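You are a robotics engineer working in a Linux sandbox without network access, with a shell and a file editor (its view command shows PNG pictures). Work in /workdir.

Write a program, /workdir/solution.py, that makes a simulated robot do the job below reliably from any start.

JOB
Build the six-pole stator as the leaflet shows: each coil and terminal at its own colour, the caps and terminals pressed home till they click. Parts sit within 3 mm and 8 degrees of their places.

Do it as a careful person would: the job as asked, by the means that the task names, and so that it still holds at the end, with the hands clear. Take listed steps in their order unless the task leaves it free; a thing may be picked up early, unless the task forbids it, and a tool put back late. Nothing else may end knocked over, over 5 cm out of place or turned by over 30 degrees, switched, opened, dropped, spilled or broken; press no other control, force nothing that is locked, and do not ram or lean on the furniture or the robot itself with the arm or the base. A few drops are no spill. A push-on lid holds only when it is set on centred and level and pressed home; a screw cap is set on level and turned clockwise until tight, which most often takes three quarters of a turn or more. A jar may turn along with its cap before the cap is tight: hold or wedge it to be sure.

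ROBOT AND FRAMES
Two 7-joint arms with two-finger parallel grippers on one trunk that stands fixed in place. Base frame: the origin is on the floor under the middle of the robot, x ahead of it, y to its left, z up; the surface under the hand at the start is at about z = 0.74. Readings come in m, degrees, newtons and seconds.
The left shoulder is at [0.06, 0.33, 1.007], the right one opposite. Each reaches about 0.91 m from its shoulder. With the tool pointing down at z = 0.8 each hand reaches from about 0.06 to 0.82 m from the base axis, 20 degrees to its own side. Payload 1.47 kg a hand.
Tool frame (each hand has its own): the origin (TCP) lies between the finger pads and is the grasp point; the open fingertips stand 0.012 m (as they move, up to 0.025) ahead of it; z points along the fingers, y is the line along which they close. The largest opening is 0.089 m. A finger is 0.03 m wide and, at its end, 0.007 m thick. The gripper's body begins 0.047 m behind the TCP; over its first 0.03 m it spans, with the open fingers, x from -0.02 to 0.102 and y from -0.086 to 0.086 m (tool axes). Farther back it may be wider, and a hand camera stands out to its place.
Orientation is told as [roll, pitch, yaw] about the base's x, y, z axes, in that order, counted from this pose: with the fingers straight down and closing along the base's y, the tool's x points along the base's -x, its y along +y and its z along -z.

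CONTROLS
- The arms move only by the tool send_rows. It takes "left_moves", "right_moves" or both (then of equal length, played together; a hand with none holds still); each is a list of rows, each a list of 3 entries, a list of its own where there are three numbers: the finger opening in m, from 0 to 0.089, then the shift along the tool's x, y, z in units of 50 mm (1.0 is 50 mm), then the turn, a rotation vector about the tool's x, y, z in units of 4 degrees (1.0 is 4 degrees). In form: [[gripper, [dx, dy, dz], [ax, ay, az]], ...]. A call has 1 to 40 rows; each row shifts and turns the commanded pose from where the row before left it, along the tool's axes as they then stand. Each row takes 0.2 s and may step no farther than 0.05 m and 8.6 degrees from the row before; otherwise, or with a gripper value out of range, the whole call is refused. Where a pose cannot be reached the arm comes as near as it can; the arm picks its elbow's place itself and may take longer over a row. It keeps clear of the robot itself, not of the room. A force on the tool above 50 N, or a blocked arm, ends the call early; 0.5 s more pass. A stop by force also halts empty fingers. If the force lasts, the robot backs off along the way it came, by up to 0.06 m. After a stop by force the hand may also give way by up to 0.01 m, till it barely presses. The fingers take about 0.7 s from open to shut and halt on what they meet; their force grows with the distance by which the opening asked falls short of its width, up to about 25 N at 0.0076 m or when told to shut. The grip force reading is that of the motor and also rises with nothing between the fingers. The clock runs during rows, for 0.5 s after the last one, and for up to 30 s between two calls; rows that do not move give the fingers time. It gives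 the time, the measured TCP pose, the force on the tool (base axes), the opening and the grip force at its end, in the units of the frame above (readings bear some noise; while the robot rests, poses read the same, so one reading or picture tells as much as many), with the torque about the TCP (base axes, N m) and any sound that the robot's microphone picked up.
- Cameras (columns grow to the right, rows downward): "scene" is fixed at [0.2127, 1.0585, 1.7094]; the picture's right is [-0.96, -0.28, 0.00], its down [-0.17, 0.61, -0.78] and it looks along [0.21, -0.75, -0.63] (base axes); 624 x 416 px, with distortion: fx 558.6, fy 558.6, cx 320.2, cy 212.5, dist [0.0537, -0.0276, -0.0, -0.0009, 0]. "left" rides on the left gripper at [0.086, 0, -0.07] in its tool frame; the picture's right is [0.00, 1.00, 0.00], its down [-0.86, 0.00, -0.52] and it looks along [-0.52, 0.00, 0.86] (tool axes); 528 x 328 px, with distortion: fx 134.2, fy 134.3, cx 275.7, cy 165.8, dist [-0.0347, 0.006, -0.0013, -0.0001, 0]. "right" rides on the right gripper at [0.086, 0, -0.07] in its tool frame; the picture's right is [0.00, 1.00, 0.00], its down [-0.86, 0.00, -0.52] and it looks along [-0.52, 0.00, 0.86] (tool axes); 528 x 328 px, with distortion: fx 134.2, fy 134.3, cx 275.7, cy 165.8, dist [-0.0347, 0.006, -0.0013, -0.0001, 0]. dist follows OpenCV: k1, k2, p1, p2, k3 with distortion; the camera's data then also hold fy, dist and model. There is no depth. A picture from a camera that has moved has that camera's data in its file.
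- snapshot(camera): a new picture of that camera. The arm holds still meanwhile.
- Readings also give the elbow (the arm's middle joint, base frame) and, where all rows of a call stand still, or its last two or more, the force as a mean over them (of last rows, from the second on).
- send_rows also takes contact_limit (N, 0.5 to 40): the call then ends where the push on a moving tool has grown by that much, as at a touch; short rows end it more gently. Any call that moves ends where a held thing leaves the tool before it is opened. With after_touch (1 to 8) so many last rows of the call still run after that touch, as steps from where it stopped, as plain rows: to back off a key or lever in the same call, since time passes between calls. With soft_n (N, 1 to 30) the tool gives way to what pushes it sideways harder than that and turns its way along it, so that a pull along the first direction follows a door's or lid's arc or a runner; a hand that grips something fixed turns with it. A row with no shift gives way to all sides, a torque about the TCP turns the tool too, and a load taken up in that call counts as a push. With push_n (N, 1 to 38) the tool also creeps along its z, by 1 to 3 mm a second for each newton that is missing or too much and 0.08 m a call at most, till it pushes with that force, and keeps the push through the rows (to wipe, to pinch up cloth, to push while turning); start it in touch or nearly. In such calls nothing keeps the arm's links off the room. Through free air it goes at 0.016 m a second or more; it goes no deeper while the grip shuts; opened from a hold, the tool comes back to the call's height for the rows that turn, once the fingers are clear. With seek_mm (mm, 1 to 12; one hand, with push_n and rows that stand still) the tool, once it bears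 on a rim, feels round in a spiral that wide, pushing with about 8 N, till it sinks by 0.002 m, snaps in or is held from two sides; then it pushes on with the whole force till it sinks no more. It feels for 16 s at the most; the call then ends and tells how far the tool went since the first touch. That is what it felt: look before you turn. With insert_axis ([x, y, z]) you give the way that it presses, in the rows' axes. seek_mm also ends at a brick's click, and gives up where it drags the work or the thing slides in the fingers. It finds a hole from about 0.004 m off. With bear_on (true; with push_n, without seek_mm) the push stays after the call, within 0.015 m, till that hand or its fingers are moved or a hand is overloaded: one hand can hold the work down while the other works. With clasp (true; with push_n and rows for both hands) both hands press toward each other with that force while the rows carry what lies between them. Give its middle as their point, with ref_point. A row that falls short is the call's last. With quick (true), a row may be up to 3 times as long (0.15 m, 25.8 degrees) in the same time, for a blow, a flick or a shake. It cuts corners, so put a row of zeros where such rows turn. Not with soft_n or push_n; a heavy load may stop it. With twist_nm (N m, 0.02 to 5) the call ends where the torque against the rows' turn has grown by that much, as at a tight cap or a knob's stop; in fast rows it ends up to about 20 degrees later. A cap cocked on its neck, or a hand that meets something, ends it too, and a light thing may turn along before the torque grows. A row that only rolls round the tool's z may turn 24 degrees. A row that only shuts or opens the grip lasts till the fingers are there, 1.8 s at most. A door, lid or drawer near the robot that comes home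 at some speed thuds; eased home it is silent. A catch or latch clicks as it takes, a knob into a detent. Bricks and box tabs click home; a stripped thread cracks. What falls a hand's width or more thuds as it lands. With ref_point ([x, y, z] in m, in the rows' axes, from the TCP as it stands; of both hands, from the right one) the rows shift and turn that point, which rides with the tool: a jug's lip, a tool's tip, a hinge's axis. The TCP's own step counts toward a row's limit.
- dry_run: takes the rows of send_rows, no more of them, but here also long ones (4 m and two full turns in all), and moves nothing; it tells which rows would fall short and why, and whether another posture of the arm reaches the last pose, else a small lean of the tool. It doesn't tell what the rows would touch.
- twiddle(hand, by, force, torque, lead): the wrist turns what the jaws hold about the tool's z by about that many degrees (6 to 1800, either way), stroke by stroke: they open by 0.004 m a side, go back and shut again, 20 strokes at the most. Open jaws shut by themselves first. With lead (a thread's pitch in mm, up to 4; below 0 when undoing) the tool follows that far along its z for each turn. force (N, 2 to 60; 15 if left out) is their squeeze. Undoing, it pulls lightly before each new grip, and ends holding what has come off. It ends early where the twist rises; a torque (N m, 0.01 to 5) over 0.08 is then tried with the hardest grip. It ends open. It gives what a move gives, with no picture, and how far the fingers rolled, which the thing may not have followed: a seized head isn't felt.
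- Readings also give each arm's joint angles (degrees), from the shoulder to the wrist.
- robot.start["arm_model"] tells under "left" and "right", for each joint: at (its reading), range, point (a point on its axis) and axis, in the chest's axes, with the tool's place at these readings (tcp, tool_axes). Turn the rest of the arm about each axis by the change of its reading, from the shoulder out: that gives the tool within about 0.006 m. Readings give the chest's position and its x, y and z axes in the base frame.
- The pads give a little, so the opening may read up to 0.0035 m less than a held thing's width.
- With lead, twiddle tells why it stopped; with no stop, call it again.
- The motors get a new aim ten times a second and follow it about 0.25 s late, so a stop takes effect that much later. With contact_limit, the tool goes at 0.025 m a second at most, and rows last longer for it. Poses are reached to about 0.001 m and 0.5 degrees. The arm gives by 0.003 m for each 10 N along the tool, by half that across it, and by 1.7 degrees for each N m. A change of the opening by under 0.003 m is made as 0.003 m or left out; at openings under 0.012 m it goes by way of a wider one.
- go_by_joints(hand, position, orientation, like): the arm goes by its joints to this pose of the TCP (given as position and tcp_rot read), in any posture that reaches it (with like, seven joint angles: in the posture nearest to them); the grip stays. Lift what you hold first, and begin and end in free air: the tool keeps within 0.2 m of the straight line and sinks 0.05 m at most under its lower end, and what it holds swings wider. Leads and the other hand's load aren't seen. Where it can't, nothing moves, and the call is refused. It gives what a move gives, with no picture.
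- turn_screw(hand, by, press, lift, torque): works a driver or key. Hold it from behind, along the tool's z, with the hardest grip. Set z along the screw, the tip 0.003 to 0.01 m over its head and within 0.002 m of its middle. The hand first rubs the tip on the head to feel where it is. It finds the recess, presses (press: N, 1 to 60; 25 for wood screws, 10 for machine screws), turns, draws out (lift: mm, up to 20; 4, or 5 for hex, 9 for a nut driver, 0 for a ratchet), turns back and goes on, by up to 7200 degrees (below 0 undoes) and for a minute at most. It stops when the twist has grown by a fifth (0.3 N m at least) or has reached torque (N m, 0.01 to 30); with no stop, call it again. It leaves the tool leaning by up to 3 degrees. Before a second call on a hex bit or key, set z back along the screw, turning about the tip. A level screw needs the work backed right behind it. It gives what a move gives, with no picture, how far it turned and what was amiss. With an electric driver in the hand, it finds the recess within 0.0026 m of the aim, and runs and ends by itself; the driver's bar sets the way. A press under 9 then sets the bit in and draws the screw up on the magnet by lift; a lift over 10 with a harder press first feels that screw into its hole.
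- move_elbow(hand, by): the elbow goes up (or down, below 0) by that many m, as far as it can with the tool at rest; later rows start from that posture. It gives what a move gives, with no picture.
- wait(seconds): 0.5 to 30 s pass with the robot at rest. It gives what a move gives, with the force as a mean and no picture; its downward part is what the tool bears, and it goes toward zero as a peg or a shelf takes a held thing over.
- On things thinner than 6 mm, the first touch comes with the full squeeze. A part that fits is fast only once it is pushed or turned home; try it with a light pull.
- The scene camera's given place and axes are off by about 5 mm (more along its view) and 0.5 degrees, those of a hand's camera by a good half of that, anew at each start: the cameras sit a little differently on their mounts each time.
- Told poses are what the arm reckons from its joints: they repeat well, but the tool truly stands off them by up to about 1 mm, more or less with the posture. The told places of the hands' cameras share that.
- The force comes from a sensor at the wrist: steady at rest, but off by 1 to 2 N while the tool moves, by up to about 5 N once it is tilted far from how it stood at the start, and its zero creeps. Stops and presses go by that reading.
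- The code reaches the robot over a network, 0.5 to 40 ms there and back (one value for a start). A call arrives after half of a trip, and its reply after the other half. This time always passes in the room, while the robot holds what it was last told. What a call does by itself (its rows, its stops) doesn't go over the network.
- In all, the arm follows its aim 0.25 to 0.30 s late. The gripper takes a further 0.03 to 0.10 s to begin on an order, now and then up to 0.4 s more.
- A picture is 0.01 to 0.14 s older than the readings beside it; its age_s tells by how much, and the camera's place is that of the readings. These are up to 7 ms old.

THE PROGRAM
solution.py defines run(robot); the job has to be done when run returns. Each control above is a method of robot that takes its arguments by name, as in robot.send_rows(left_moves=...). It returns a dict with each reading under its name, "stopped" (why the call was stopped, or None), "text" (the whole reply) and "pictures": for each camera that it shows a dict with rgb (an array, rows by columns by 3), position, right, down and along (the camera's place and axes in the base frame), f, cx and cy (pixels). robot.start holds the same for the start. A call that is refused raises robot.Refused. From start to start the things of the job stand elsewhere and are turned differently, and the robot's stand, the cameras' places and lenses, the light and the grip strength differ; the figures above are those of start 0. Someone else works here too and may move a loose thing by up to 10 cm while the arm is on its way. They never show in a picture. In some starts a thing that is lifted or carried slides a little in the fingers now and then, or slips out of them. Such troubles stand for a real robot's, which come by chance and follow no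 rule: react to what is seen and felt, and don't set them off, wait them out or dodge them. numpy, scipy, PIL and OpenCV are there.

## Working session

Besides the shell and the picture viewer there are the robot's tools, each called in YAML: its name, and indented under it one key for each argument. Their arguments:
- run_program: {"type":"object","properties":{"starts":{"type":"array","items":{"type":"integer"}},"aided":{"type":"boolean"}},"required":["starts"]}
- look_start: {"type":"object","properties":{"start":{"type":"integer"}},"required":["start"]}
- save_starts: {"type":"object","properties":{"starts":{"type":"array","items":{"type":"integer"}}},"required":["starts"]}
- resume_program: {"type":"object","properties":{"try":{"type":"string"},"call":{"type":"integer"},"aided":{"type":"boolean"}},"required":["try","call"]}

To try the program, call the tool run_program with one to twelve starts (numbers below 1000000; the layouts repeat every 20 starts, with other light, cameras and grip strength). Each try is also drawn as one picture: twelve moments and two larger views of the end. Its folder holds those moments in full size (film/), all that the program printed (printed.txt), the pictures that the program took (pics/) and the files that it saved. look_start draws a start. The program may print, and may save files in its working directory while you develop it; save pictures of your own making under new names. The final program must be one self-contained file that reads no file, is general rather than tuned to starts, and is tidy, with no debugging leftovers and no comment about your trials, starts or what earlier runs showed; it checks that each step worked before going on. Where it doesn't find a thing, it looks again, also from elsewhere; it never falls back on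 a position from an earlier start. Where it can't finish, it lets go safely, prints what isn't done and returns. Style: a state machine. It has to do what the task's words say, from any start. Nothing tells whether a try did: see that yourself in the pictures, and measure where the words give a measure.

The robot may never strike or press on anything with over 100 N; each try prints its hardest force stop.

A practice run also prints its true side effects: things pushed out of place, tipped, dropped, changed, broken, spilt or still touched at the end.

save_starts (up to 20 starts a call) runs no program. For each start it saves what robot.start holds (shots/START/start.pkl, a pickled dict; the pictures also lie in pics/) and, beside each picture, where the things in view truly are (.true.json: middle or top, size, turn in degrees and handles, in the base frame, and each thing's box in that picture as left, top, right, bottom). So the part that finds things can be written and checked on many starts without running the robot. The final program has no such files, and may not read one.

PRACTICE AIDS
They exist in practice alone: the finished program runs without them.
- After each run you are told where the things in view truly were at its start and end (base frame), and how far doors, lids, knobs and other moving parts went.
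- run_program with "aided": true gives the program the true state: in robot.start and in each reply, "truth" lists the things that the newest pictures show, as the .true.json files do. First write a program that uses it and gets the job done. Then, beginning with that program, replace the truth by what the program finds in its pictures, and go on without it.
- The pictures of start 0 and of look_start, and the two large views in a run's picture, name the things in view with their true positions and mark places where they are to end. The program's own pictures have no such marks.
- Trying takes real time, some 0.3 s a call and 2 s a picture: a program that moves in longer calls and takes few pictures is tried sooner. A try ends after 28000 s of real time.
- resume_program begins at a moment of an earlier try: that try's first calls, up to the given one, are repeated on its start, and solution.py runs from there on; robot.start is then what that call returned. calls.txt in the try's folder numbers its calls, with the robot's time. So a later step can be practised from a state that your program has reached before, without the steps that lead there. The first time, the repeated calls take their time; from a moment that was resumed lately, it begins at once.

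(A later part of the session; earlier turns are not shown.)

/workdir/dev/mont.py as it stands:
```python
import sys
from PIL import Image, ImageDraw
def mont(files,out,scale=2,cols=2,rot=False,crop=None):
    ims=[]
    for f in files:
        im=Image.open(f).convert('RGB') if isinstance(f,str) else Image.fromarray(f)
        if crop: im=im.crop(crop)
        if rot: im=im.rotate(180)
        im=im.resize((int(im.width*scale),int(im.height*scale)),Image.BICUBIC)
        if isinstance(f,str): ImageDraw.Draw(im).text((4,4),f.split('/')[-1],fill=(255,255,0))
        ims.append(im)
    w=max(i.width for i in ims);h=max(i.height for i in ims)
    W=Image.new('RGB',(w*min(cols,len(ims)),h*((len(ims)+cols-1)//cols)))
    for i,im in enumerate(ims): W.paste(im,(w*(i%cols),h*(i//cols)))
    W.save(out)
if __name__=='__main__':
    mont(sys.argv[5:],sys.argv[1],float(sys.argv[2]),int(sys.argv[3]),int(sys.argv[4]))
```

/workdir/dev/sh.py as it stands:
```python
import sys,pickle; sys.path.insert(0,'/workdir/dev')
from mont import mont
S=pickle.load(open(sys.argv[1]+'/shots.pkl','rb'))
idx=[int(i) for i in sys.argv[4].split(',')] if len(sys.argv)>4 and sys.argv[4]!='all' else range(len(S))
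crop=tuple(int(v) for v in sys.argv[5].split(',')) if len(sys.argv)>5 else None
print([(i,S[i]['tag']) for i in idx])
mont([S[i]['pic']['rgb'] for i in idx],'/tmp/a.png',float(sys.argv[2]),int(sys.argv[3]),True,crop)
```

```bash
cd /workdir; cat dev/fit.py dev/ba.py
```

```text
from geo import *
MM=1e-3
def box(x0,x1,y): return [(x0,-y),(x1,-y),(x1,y),(x0,y)]
def circle(r,c=(0,0),n=24,a0=0,a1=None):
    a=np.linspace(0,2*np.pi,n,endpoint=False) if a1 is None else np.radians(np.linspace(a0,a1,n))
    return np.c_[c[0]+r*np.cos(a),c[1]+r*np.sin(a)]
class Model:
    """solids: (outline,z0,z1[,top outline]); lines: (pts2d, z, closed)"""
    def __init__(s,solids=(),lines=(),gap=1.2,like=None,hidden=()):
        A,B,N1,N2,SH,ID=[],[],[],[],[],[]; s.planes=[]
        for k,so in enumerate(list(solids)+list(hidden)):
            o=np.array(so[0],float); t=np.array(so[3],float) if len(so)>3 else o; n=len(o)
            lo=np.c_[o,np.full(n,so[1])]; hi=np.c_[t,np.full(n,so[2])]
            side=np.cross(np.roll(lo,-1,0)-lo,hi-lo); side/=np.linalg.norm(side,axis=1)[:,None]
            up=np.tile([0,0,1.],(n,1))
            s.planes.append(np.r_[np.c_[side,-(side*lo).sum(1)*MM],[[0,0,1,-so[2]*MM],[0,0,-1,so[1]*MM]]])
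            if k>=len(solids): continue
            A+=[lo,hi,lo]; B+=[np.roll(lo,-1,0),np.roll(hi,-1,0),hi]; N1+=[side]*3; N2+=[-up,up,np.roll(side,1,0)]; ID+=[k]*(3*n)
        for k,(pts,z,closed) in enumerate(lines):
            p=np.c_[pts,np.full(len(pts),z)]; a,b=(p,np.roll(p,-1,0)) if closed else (p[:-1],p[1:])
            up=np.tile([0,0,1.],(len(a),1)); A+=[a];B+=[b];N1+=[up];N2+=[up]; ID+=[100+k]*len(a)
        A,B,N1,N2=(np.concatenate(v) for v in (A,B,N1,N2)); ID=np.array(ID)
        L=np.linalg.norm(B-A,axis=1)
        if like is None:
            e,t=[],[]
            for i,l in enumerate(L):
                m=max(1,int((l-1.6)/gap)+1); e+=[i]*m; t+=list(0.5+(np.arange(m)-(m-1)/2)*gap/l)
            s.e=np.array(e); s.t=np.array(t)
        else: s.e,s.t=like.e,like.t
        e=s.e; s.P=(A[e]+(B-A)[e]*s.t[:,None])*MM; s.T=((B-A)/L[:,None])[e]; s.N1=N1[e]; s.N2=N2[e]; s.id=ID[e]
        s.sharp=((s.N1*s.N2).sum(1)<0.9)|(s.id>=100)
    def visible(s,eye):
        d=eye-s.P; d/=np.linalg.norm(d,axis=1)[:,None]
        f1=(s.N1*d).sum(1)>0; f2=(s.N2*d).sum(1)>0
        ok=(f1!=f2)|(f1&f2&s.sharp)
        i=np.flatnonzero(ok); ok[i]=~s.blocked(s.P[i]+d[i]*0.0003,eye)
        return ok,f1!=f2
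    def blocked(s,P,eye):
        out=np.zeros(len(P),bool); D=eye-P
        for pl in s.planes:
            a=P@pl[:,:3].T+pl[:,3]+2e-5; b=D@pl[:,:3].T
            with np.errstate(divide='ignore',invalid='ignore'): t=-a/b
            t0=np.where(b<0,t,0).max(1).clip(0); t1=np.where(b>0,t,1).min(1)
            out|=t0<t1
        return out
def pose(x,y,z,yaw): return np.array([x,y,z]),Rot.from_euler('z',yaw).as_matrix()
def measure(cam,model,p,R,reach=2.0,mask=None):
    """edge points matched: index, uv found, normal, strength"""
    ok,sil=model.visible((cam.p-p)@R); i=np.flatnonzero(ok)
    W=model.P[i]@R.T+p; uv=cam.proj(W); t=cam.proj(W+model.T[i]@R.T*1e-3)-uv
    ln=np.linalg.norm(t,axis=1); t/=ln[:,None]+1e-9; n=np.c_[-t[:,1],t[:,0]]
    h,w=cam.rgb.shape[:2]; k=(uv[:,0]>4)&(uv[:,0]<w-5)&(uv[:,1]>4)&(uv[:,1]<h-5)&(ln>0.2)
    if mask is not None: k&=~mask[uv[:,1].round().astype(int).clip(0,h-1),uv[:,0].round().astype(int).clip(0,w-1)]
    i,uv,t,n,ln=i[k],uv[k],t[k],n[k],ln[k]
    if not len(i): return i,uv,n,np.zeros(0),uv
    s=np.arange(-reach-0.75,reach+0.76,0.25)
    img=cam.rgb.astype(np.float32); prof=0
    for o in (-0.5,0.5):
        q=(uv[:,None]+s[None,:,None]*n[:,None]+o*t[:,None]).astype(np.float32)
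        prof=prof+cv2.remap(img,q[...,0],q[...,1],cv2.INTER_CUBIC)/2
    g=np.linalg.norm(prof[:,4:]-prof[:,:-4],axis=2); sg=s[2:-2]
    pk=(g[:,1:-1]>=g[:,:-2])&(g[:,1:-1]>g[:,2:])
    sc=np.where(pk,g[:,1:-1]*np.exp(-0.5*(sg[1:-1]/(0.6*reach))**2),0); j=sc.argmax(1)+1; r=np.arange(len(i))
    a,b,c=g[r,j-1],g[r,j],g[r,j+1]; off=sg[j]+0.25*0.5*(a-c)/np.minimum(a-2*b+c,-1e-6)
    st=np.where(sc.max(1)>0,b,0)
    wt=np.clip((st-8)/25,0,1)*np.sqrt(np.minimum(ln,1))
    return i,uv+n*np.where(wt>0,off,0)[:,None],n,wt,uv
def overlay(cam,items,scale=6,pad=12,mask=None):
    pts=[]
    for model,p,R in items:
        i,f,n,w,uv=measure(cam,model,p,R,1.5,mask); pts.append((uv,w))
    a=np.concatenate([u for u,w in pts]); lo=np.maximum(a.min(0)-pad,0).astype(int); hi=(a.max(0)+pad).astype(int)
    im=cv2.resize(cam.rgb[lo[1]:hi[1],lo[0]:hi[0]],None,fx=scale,fy=scale,interpolation=cv2.INTER_CUBIC)
    for uv,w in pts:
        for q,ww in zip(uv,w):
            cv2.circle(im,tuple(((q-lo+0.5)*scale-0.5).round().astype(int).tolist()),1,(0,255,0) if ww>0.3 else (255,0,255),-1)
    return im[::-1,::-1].copy()
def rot2(pts,deg):
    a=np.radians(deg); return np.array(pts)@np.array([[np.cos(a),np.sin(a)],[-np.sin(a),np.cos(a)]])
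DIM=dict(
 coil=dict(tx=8,ty=10,top=68,fo=11.5,fi=10,fy=17,fz=54,sx=16.5,sy0=14.2,sy1=15.3,sz0=6,sz1=47,dx=19.5,dy0=4.5,dy1=7.2,dz0=6,dz1=47),
 wedge=dict(tx=7,ty=4,top=67.5,z=54,x0=-11,y0=3.7,x1=6.5,y1=13.6,x2=9.3,y2=9),
 house=dict(z=52,m0=68.5,m1=82,ma=8.7,ro=82,ri=73.5,yz=52,fl=58.5,g0=5.4,g1=7.8,gx=67.3,hr=28,hz=4,sr=78,sa=110,pr=5,pz=74,qr=2.5,qz=89),
 ring=dict(z=10,sr=52,sa=30,so=8,sz=14,er=78,ea=110,eo=8,eh=3.2,ez=6,c1=47,c2=52.5,c3=58,cw=1.6),
 cap=dict(r=7.5,z=12.5,r2=6,z2=15),
)
def build(name,d,like=None):
    g=type('D',(),d)
    if name=='coil':
        return Model([(box(-g.tx,g.tx,g.ty),g.fz-1,g.top),(box(g.fi,g.fo,g.fy),0,g.fz),(box(-g.fo,-g.fi,g.fy),0,g.fz),
          ([(-g.sx,-g.sy0),(-g.fo,-g.sy1),(-g.fo,g.sy1),(-g.sx,g.sy0)],g.sz0,g.sz1),([(g.fo,-g.dy0),(g.dx,-g.dy1),(g.dx,g.dy1),(g.fo,g.dy0)],g.dz0,g.dz1)],
          hidden=[(box(-g.fi,g.fi,15.5),4,g.fz-4),(box(-g.fi,g.fi,12),1,g.fz-0.5)],like=like)
    if name=='wedge':
        return Model([(box(-g.tx,g.tx,g.ty),g.z,g.top),([(g.x0,-g.y0),(g.x1,-g.y1),(g.x2,-g.y2),(g.x2,g.y2),(g.x1,g.y1),(g.x0,g.y0)],0,g.z)],like=like)
    if name=='cap':
        return Model([(circle(g.r),0,g.z),(circle(g.r),g.z,g.z2,circle(g.r2))],like=like)
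    if name=='house':
        lines=[];sol=[]
        for k in range(6):
            a=30+60*k
            lines.append((np.r_[circle(g.m0,n=5,a0=a-g.ma,a1=a+g.ma),circle(g.m1,n=5,a0=a+g.ma,a1=a-g.ma)],g.z,True))
            lines.append((circle(g.ro,n=10,a0=a+11,a1=a+49),g.z,False))
            lines.append((circle(g.ri,n=10,a0=a+11,a1=a+49),g.z,False))
            for sg in (1,-1):
                lines.append((rot2([(g.gx,sg*g.g1),(g.fl,sg*g.g0),(g.fl,sg*15)],a),g.yz,False))
        lines.append((circle(g.hr,n=48),g.hz,True))
        for a in (0,g.sa,-g.sa):
            c=rot2([g.sr,0],a); sol+=[(circle(g.pr,c),g.z,g.pz),(circle(g.qr,c),g.pz,g.qz)]
        return Model(sol,lines,like=like,gap=2)
    if name=='ring':
        lines=[(circle(c+w,n=60,a0=-130,a1=130),g.z,False) for c in (g.c1,g.c2,g.c3) for w in (-g.cw,g.cw)];sol=[]
        for a in (-g.sa,0,g.sa):
            c=rot2([g.sr,0],180+a); sol.append((circle(g.so,c),g.z,g.sz))
        for a in (0,g.ea,-g.ea):
            lines.append((rot2(np.r_[[(62,-g.eo)],circle(g.eo,(g.er,0),9,-90,90),[(62,g.eo)]],a),g.ez,False))
            lines.append((rot2(circle(g.eh,(g.er,0),12),a),g.ez,True))
        return Model(sol,lines,like=like,gap=2)
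import sys; sys.path.insert(0,'/workdir/dev')
from fit import *
from mont import mont
np.set_printoptions(precision=2,suppress=True,linewidth=170)
def ba(S,objs,corr,dims,free,iters=(3,2.5,2,1.5,1.5,1.2),masks=None,sig_view=(0.4e-3,np.radians(0.08))):
    """objs: list of dict(name,pose(x,y,z,yaw),sig,views)"""
    views=sorted({v for o in objs for v in o['views']})
    dv={v:np.zeros(6) for v in views}
    for o in objs: o['p0']=np.array(o['pose'],float); o['pose']=o['p0'].copy()
    keys=[(n,k) for n in free for k in free[n]]
    d0={k:dims[k[0]][k[1]] for k in keys}
    def cam(v,c=None,d=None):
        h=S[v]['cam']; return Cam(S[v]['pic'],(corr[h] if c is None else c)+(dv[v] if d is None else d))
    for reach in iters:
        M={n:build(n,dims[n]) for n in {o['name'] for o in objs}}
        dM={k:(build(k[0],{**dims[k[0]],k[1]:dims[k[0]][k[1]]+0.01},M[k[0]]).P-M[k[0]].P)/0.01 for k in keys if k[0] in M}
        n=12+len(keys)+4*len(objs)+6*len(views); o_d=12; o_o=12+len(keys); o_v=o_o+4*len(objs)
        JJ=[];rr=[];ww=[];tag=[]
        for oi,o in enumerate(objs):
            m=M[o['name']]; p,R=pose(*o['pose'])
            for v in o['views']:
                c=cam(v); i,f,nn,w,uv=measure(c,m,p,R,reach,None if masks is None else masks[v])
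                if len(i)<5: continue
                W=m.P[i]@R.T+p; r=((uv-f)*nn).sum(1)
                G=np.stack([((c.proj(W+e*1e-5)-uv)*nn).sum(1)/1e-5 for e in np.eye(3)],1)
                J=np.zeros((len(i),n)); Gc=G@c.R; Q=(W-c.p)@c.R
                Jc=np.c_[-Gc,np.cross(Gc,Q)]
                h=0 if S[v]['cam']=='left' else 6; J[:,h:h+6]=Jc; vi=o_v+6*views.index(v); J[:,vi:vi+6]=Jc
                J[:,o_o+4*oi:o_o+4*oi+3]=G; J[:,o_o+4*oi+3]=np.cross(W-p,G)[:,2]
                for ki,k in enumerate(keys):
                    if k[0]==o['name']: J[:,o_d+ki]=(G*(dM[k][i]@R.T)).sum(1)
                JJ.append(J);rr.append(r);ww.append(w);tag.append(np.full(len(i),oi))
        J=np.concatenate(JJ); r=np.concatenate(rr); w=np.concatenate(ww); tag=np.concatenate(tag)
        pr=np.r_[corr['left'],corr['right'],[dims[k[0]][k[1]]-d0[k] for k in keys],np.concatenate([o['pose']-o['p0'] for o in objs]),np.concatenate([dv[v] for v in views])]
        sg=np.r_[np.tile([3e-3]*3+[np.radians(0.3)]*3,2),np.full(len(keys),2.0),np.concatenate([o['sig'] for o in objs]),np.tile([sig_view[0]]*3+[sig_view[1]]*3,len(views))]
        dx=np.zeros(n)
        for k in range(6):
            e=r+J@dx; W=w/(1+(e/(0.25*reach))**2)/0.6**2
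            A=(J.T*W)@J+np.diag(1/sg**2); dx=-np.linalg.solve(A,(J.T*W)@r+pr/sg**2)
        corr['left']=corr['left']+dx[:6]; corr['right']=corr['right']+dx[6:12]
        for ki,k in enumerate(keys): dims[k[0]][k[1]]+=dx[o_d+ki]
        for oi,o in enumerate(objs): o['pose']=o['pose']+dx[o_o+4*oi:o_o+4*oi+4]
        for vi,v in enumerate(views): dv[v]=dv[v]+dx[o_v+6*vi:o_v+6*vi+6]
        e=r+J@dx; print(reach,len(r),[round(float(np.median(abs(e[(tag==oi)&(w>0.3)]))),2) for oi in range(len(objs)) if (tag==oi).any()])
    sd=np.sqrt(np.diag(np.linalg.inv(A)))
    for j,h in enumerate(corr): print(h,corr[h][:3]*1e3,np.degrees(corr[h][3:]),'+-',sd[6*j:6*j+3]*1e3,np.degrees(sd[6*j+3:6*j+6]))
    for nme in free: print(nme,{k:round(float(v),2) for k,v in dims[nme].items()})
    for o in objs: print(o['name'],o['pose'][:3]*1e3,round(np.degrees(o['pose'][3]),2),'d',(o['pose']-o['p0'])[:3]*1e3)
    return dv,cam
if __name__=='__main__':
    S=pickle.load(open('/workdir/runs/004_start1/shots.pkl','rb'))
    corr=dict(left=np.r_[np.array([1.77,-2.1,4.4])*1e-3,np.radians([0.13,0.0,-0.2])],right=np.r_[np.array([0.13,-3.4,-0.6])*1e-3,np.radians([-0.2,0.05,-0.45])])
    r=np.radians; sg=[.01,.01,1e-5,0.1]
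    objs=[dict(name='house',pose=(0.4696,-0.030,0.74,0),sig=sg,views=list(range(9))+list(range(24,33))),
      dict(name='coil',pose=(0.299+0.0015*np.cos(r(29)),0.354+0.0015*np.sin(r(29)),0.74,r(-151)),sig=sg,views=range(9,15)),
      dict(name='coil',pose=(0.438+0.0015*np.cos(r(56)),0.111+0.0015*np.sin(r(56)),0.74,r(-124)),sig=sg,views=[0,2,3,4,5,7,8,24,25,26,27,28,30]),
      dict(name='wedge',pose=(0.643-0.0008,0.364+0.002,0.74,r(112)),sig=sg,views=range(15,24)),
      dict(name='ring',pose=(0.494,-0.230,0.74,r(-10)),sig=sg,views=[33,34,35,36,39]),
      dict(name='cap',pose=(0.391,-0.388,0.74,0),sig=[.001,.001,1e-5,1e-5],views=[42,43,44,45]),
      dict(name='cap',pose=(0.444,-0.391,0.74,0),sig=[.001,.001,1e-5,1e-5],views=[42,43,44,45,33,34]),
      ]
    free={n:[k for k in DIM[n]] for n in DIM}
    free['coil'].remove('top'); free['ring'].remove('sz'); free['wedge'].remove('top')
    dv,cam=ba(S,objs,corr,DIM,free)
    for v in dv: print(v,cam(v).R@dv[v][:3]*1e3,np.degrees(cam(v).R@dv[v][3:]))
    M={n:build(n,DIM[n]) for n in DIM}
    ov=lambda oi,v,sc:overlay(cam(v),[(M[objs[oi]['name']],*pose(*objs[oi]['pose']))],sc,6)
    mont([ov(1,v,7) for v in (9,10,11,12,14)]+[ov(3,v,7) for v in (15,18,20)],'/tmp/a.png',1,4)
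    mont([ov(0,3,5),ov(4,34,5)],'/tmp/b.png',1,2)
    pickle.dump((corr,DIM,dv,objs),open('/workdir/dev/ba4.pkl','wb'))
```

View /workdir/start0/pics/000_scene.png

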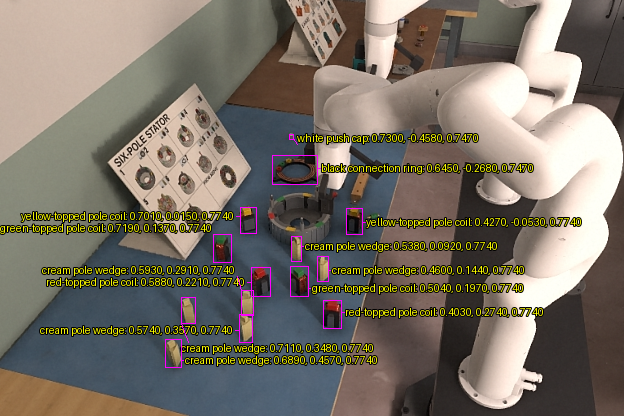

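```bash
cd /workdir; cat dev/e7.py dev/e9.py dev/mont.py; python3 dev/sh.py runs/013_start27 1 3 all
```

```text
def pick(A,obj,G,pre,tag):
    A.jump(at_height(obj@G,0.93)); A.grip(pre)
    A.move(raised(obj@G,0.03)); A.trim(); snap(A,tag+' pre'); A.move(obj@G,stride=0.01)
    A.grip(0.0); show(A,tag+' grip',obj)
    A.move(at_height(obj@G,0.93)); show(A,'lift',obj) if A.stopped else None
def peck(A,S,G,top,offs,limit,need,tag):
    for dx,dy in offs:
        P=S@shift(dx*MM,dy*MM)@G
        A.move(raised(P,top),stride=0.005); A.trim()
        A.feel(raised(P,-0.002),limit,0.003); show(A,f' {dx} {dy}',S)
        if A.width<0.002: print('LOST',A.stopped); return True
        if A.pose[2,3]-P[2,3]<need: return True
        snap(A,tag+' stuck')
        A.move(at_height(A.aim,P[2,3]+top),stride=0.005)
    return False
def run(robot):
    L=Arm(robot,'left'); R=Arm(robot,'right')
    R.jump(T(0.3,-0.45,1.0,-90))
    H=shift(0.4702,-0.030,TABLE)
    coils=[(0.438,0.111,-124,90),(0.292,0.081,46,270),(0.371,0.246,108,150),(0.339,0.16,13,330),(0.299,0.354,-151,30),(0.439,0.353,53,210)]
    for x,y,yaw,a in coils:
        coil=shift(x,y,TABLE)@turn('z',yaw)@shift(-0.0015); S=H@turn('z',a)@shift(0.0472,0,0.006)
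        for f in (180,0):
            G=shift(z=0.056+0.0257)@turn('z',f)@DOWN
            if L.chain.solve(at_height(coil@G,0.93)) is not None and L.chain.solve(coil@G) is not None and L.chain.solve(S@G) is not None: break
        print('=== coil',a,f); pick(L,coil,G,0.035,'coil')
        L.move(*yawpath(L,at_height(S@shift(-0.0015)@G,0.93))); L.move(raised(S@shift(-0.0015)@G,0.05)); L.trim(); snap(L,'coil over')
        L.feel(raised(S@shift(-0.0015)@G,0.039),5,0.003); show(L,'mouth',S); snap(L,'coil mouth')
        if not peck(L,S,G,0.039,[(0.3,0),(0.3,0.8),(0.3,-0.8),(0.3,1.6),(0.3,-1.6),(0.3,0.4),(0.3,-0.4)],6,0.003,'coil'): return
        L.grip(0.03); L.move(at_height(L.aim,0.88)); snap(L,'coil done'); L.move(at_height(L.aim,0.93))
    wedges=[(0.494,0.154,27,60),(0.48,0.204,137,120),(0.342,0.025,80,180),(0.289,-0.079,-19,240),(0.622,0.088,-127,300),(0.643,0.364,112,0)]
    for x,y,yaw,a in wedges:
        w=shift(x,y,TABLE)@turn('z',yaw)@shift(0.0011); S=H@turn('z',a)@shift(0.0531,0,0.006)
        for f in (180,0):
            G=shift(0.001,0,0.057+0.0253)@turn('z',f)@DOWN
            if L.chain.solve(w@G) is not None and L.chain.solve(S@G) is not None: break
        print('=== wedge',a,f); pick(L,w,G,0.03,'wedge')
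        L.move(*yawpath(L,at_height(S@G,0.93))); L.move(raised(S@G,0.072)); L.trim(); snap(L,'wedge over')
        if not peck(L,S,G,0.06,[(0,0),(0,0.8),(0,-0.8),(1,0),(-1,0),(1,1),(1,-1)],4,0.003,'wedge'): return
        L.grip(0.0125); show(L,'open',S); L.move(at_height(L.aim,0.88)); show(L,'up',S); snap(L,'wedge done'); L.move(at_height(L.aim,0.93))
    L.jump(T(0.3,0.45,1.0,90))
def run(robot):
    L=Arm(robot,'left'); R=Arm(robot,'right')
    pickle.dump({k:v for k,v in robot.start.items()},open('start.pkl','wb'))
    R.jump(T(0.25,-0.55,1.03,-60))
    for A,s in ((L,1),(R,-1)):
        for x,y,yaw in ((0.33,0.14,5),(0.55,0.14,5),(0.55,0.42,30),(0.33,0.42,50),(0.42,0.28,180)):
            g=T(x,s*y,0.97,s*yaw)
            if yaw==5 and x==0.33: A.jump(g)
            else: A.move(*yawpath(A,g))
            snap(A,'survey')
        for x,y,yaw in ((0.46,0.03,180),(0.5,0.0,270),(0.54,0.03,90)):
            A.move(*yawpath(A,T(x,s*y,0.90,s*yaw))); snap(A,'mid')
        A.move(at_height(A.aim,1.03)); A.jump(T(0.25,s*0.55,1.03,s*60))
import sys
from PIL import Image, ImageDraw
def mont(files,out,scale=2,cols=2,rot=False,crop=None):
    ims=[]
    for f in files:
        im=Image.open(f).convert('RGB') if isinstance(f,str) else Image.fromarray(f)
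        if crop: im=im.crop(crop)
        if rot: im=im.rotate(180)
        im=im.resize((int(im.width*scale),int(im.height*scale)),Image.BICUBIC)
        if isinstance(f,str): ImageDraw.Draw(im).text((4,4),f.split('/')[-1],fill=(255,255,0))
        ims.append(im)
    w=max(i.width for i in ims);h=max(i.height for i in ims)
    W=Image.new('RGB',(w*min(cols,len(ims)),h*((len(ims)+cols-1)//cols)))
    for i,im in enumerate(ims): W.paste(im,(w*(i%cols),h*(i//cols)))
    W.save(out)
if __name__=='__main__':
    mont(sys.argv[5:],sys.argv[1],float(sys.argv[2]),int(sys.argv[3]),int(sys.argv[4]))
[(0, 'survey'), (1, 'survey'), (2, 'survey'), (3, 'survey'), (4, 'survey'), (5, 'mid'), (6, 'mid'), (7, 'mid'), (8, 'survey'), (9, 'survey'), (10, 'survey'), (11, 'survey'), (12, 'survey'), (13, 'mid'), (14, 'mid'), (15, 'mid')]
```

View /tmp/a.png

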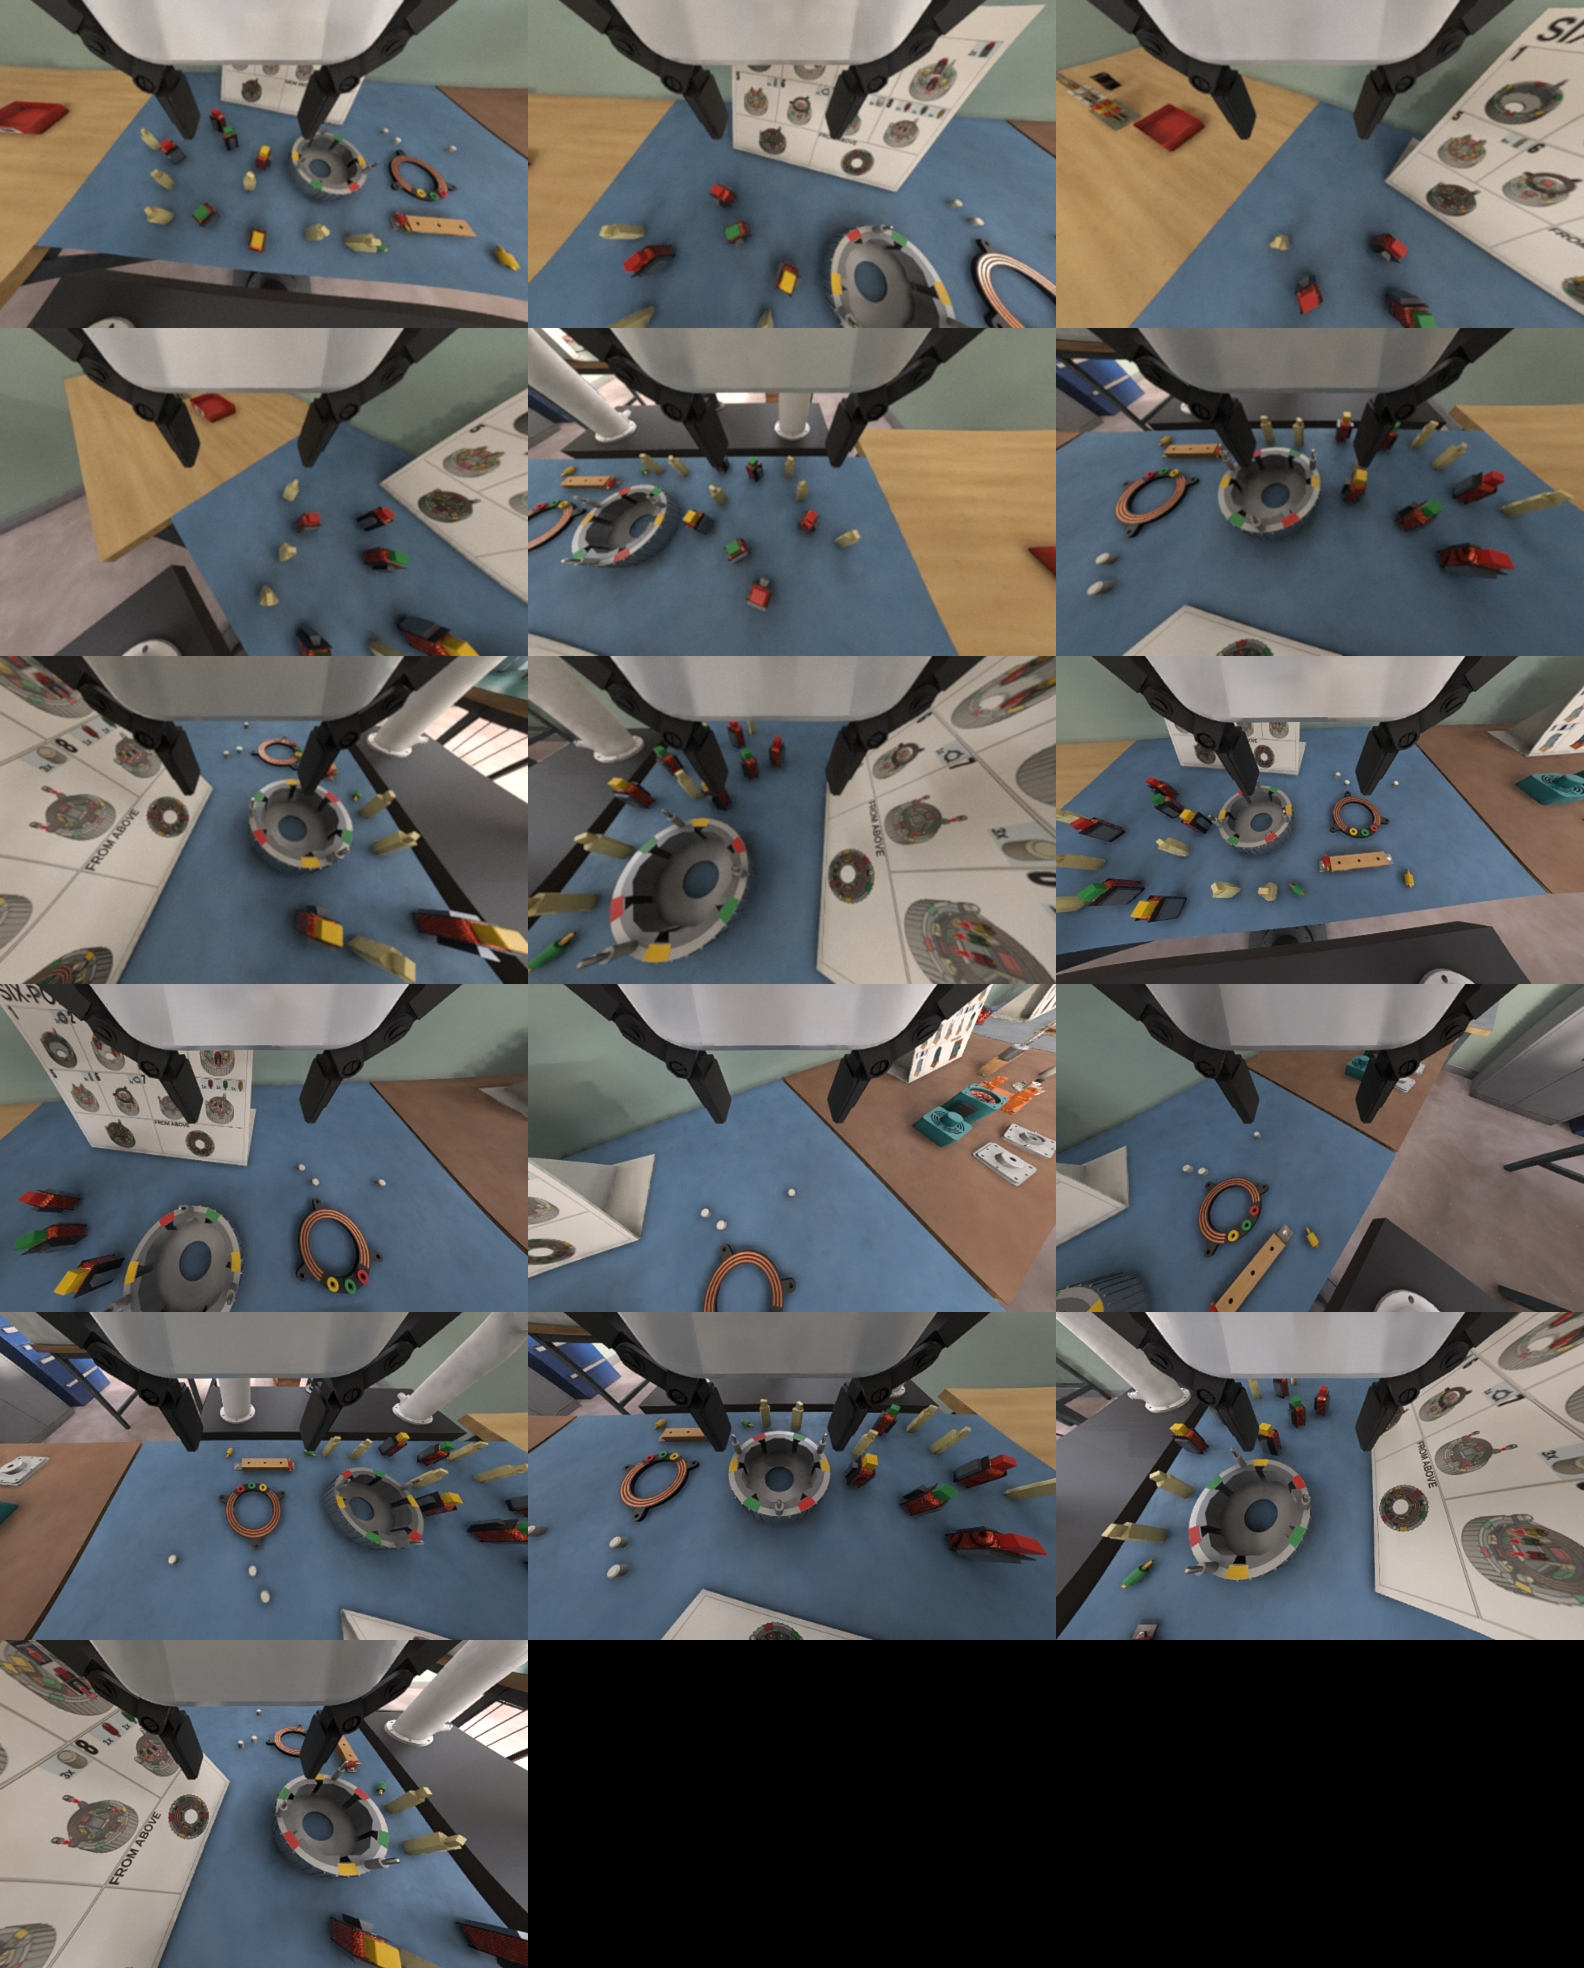

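```bash
cd /workdir; python3 dev/sh.py runs/004_start1 2.2 4 3,11,14,18,34,38,40,43 150,20,400,220; python3 - <<'E'
import json,glob,pickle
zs=set()
for i in range(20):
    for f in glob.glob(f'shots/{i}/pics/*.true.json'):
        for t in json.load(open(f))['things']:
            zs.add((t['name'],)+tuple(round(v,3) for k,v in t.items() if k in('middle','top','center') for v in v[2:]))
print(sorted(zs))
print(json.load(open(glob.glob('shots/0/pics/*.true.json')[0]))['things'][0])
S=pickle.load(open('runs/013_start27/shots.pkl','rb')); print({k:v for k,v in S[0]['pic'].items() if k!='rgb'}); print(S[0]['last'])
E
```

```text
[(3, 'H'), (11, 'C'), (14, 'C'), (18, 'W'), (34, 'R'), (38, 'B'), (40, 'T'), (43, 'K')]
[('black connection ring',), ('cream pole wedge',), ('green-topped pole coil',), ('red-topped pole coil',), ('white push cap',), ('yellow phase terminal',), ('yellow-topped pole coil',)]
{'name': 'yellow-topped pole coil', 'centre': [0.427, -0.053, 0.774], 'size': [0.037, 0.034, 0.068], 'yaw': 85.0, 'tilt': 0, 'foot_top_z': [0.74, 0.808], 'box': [346, 208, 362, 234]}
{'position': array([0.2432, 0.1318, 1.0409]), 'right': array([-8.470e-02,  9.964e-01,  2.000e-04]), 'down': array([0.8528, 0.0725, 0.5173]), 'along': array([ 0.5154,  0.0439, -0.8558]), 'f': 134.2, 'cx': 275.7, 'cy': 165.8, 'fy': 134.3, 'dist': array([-0.0347,  0.006 , -0.0013, -0.0001,  0.    ]), 'model': 'radial', 'age_s': 0.05}
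{'stopped': None, 'text': 'time: 8.3\nleft_position: [0.3297, 0.1397, 0.97]\nleft_tcp_rot: [0.1, 0.1, 4.9]\nleft_contact_force: [0.3, -0.2, 0.0]\nleft_wrist_torque: [0.02, 0.04, 0.0]\nleft_width: 0.0888\nleft_finger_force: 0.0\nleft_joint angles: [35.8, -27.5, -0.5, 142.4, -0.2, 65.2, -139.7]\nleft_elbow: [-0.012, 0.3819, 1.2909]\nright_position: [0.2501, -0.5502, 1.03]\nright_tcp_rot: [-0.1, -0.1, -60.0]\nright_contact_force: [0.0, -0.6, 0.2]\nright_wrist_torque: [0.09, 0.0, 0.0]\nright_width: 0.0888\nright_finger_force: 0.0\nright_joint angles: [-92.8, -45.7, 31.0, 138.3, 21.8, 83.3, 167.5]\nright_elbow: [0.0962, -0.1531, 1.244]\nchest position: [-0.0001, 0.0, 1.0069]\nchest axes: [[1.0, 0.0001, 0.0], [-0.0001, 1.0, 0.0], [0.0, 0.0, 1.0]]', 'time': 8.3, 'left_position': [0.3297, 0.1397, 0.97], 'left_tcp_rot': [0.1, 0.1, 4.9], 'left_contact_force': [0.3, -0.2, 0.0], 'left_wrist_torque': [0.02, 0.04, 0.0], 'left_width': 0.0888, 'left_finger_force': 0.0, 'left_joint angles': [35.8, -27.5, -0.5, 142.4, -0.2, 65.2, -139.7], 'left_elbow': [-0.012, 0.3819, 1.2909], 'right_position': [0.2501, -0.5502, 1.03], 'right_tcp_rot': [-0.1, -0.1, -60.0], 'right_contact_force': [0.0, -0.6, 0.2], 'right_wrist_torque': [0.09, 0.0, 0.0], 'right_width': 0.0888, 'right_finger_force': 0.0, 'right_joint angles': [-92.8, -45.7, 31.0, 138.3, 21.8, 83.3, 167.5], 'right_elbow': [0.0962, -0.1531, 1.244], 'chest position': [-0.0001, 0.0, 1.0069], 'chest axes': [[1.0, 0.0001, 0.0], [-0.0001, 1.0, 0.0], [0.0, 0.0, 1.0]]}
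```

View /tmp/a.png

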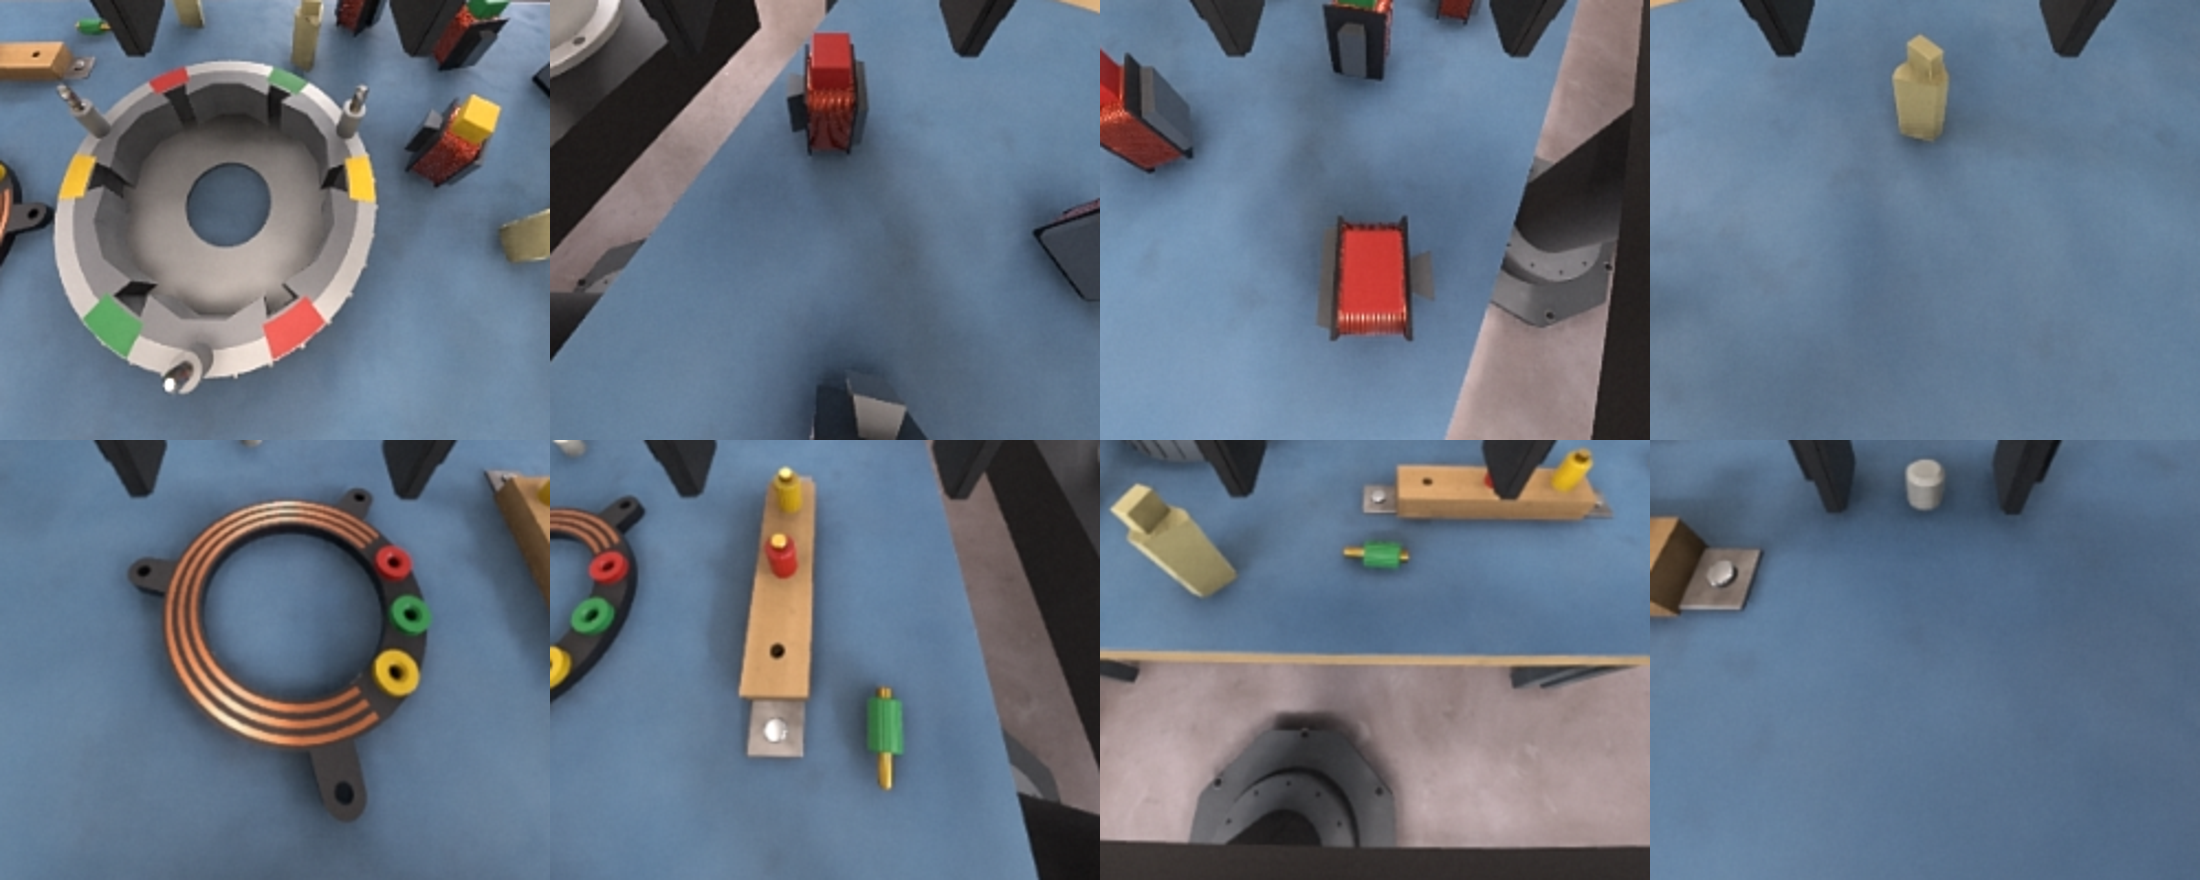

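```bash
cd /workdir; python3 - <<'E'
import json,glob,pickle,sys
sys.path.insert(0,'dev')
from mont import mont
zs=set()
for i in range(20):
    for f in glob.glob(f'shots/{i}/pics/*.true.json'):
        for t in json.load(open(f))['things']:
            zs.add((t['name'][-9:],)+tuple(t['foot_top_z']))
print(sorted(zs))
c,D,dv,o=pickle.load(open('dev/ba4.pkl','rb'))
for k in D: print(k,{a:round(float(b),1) for a,b in D[k].items()})
mont([glob.glob(f'shots/{i}/pics/*right.png')[0] for i in range(20)],'/tmp/a.png',0.75,5,True)
E
```

```text
[(' push cap', 0.74, 0.755), (' terminal', 0.74, 0.754), ('ole wedge', 0.74, 0.807), ('pole coil', 0.74, 0.808), ('tion ring', 0.74, 0.754)]
coil {'tx': 7.9, 'ty': 9.7, 'top': 68.0, 'fo': 11.5, 'fi': 9.9, 'fy': 17.1, 'fz': 54.4, 'sx': 17.0, 'sy0': 14.0, 'sy1': 17.1, 'sz0': 11.2, 'sz1': 45.1, 'dx': 19.9, 'dy0': 4.6, 'dy1': 7.7, 'dz0': 11.8, 'dz1': 45.2}
wedge {'tx': 6.9, 'ty': 3.7, 'top': 67.5, 'z': 54.0, 'x0': -11.2, 'y0': 3.8, 'x1': 6.3, 'y1': 13.8, 'x2': 9.0, 'y2': 9.2}
house {'z': 51.2, 'm0': 67.7, 'm1': 82.4, 'ma': 9.0, 'ro': 82.3, 'ri': 73.4, 'yz': 51.2, 'fl': 59.1, 'g0': 4.9, 'g1': 7.9, 'gx': 67.3, 'hr': 27.9, 'hz': 5.7, 'sr': 76.3, 'sa': 112.0, 'pr': 5.5, 'pz': 74.5, 'qr': 2.5, 'qz': 90.4}
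ring {'z': 9.4, 'sr': 52.9, 'sa': 30.0, 'so': 8.7, 'sz': 14.0, 'er': 75.8, 'ea': 112.0, 'eo': 8.2, 'eh': 3.2, 'ez': 9.0, 'c1': 47.4, 'c2': 52.9, 'c3': 58.4, 'cw': 1.4}
cap {'r': 7.6, 'z': 13.1, 'r2': 5.6, 'z2': 15.2}
```

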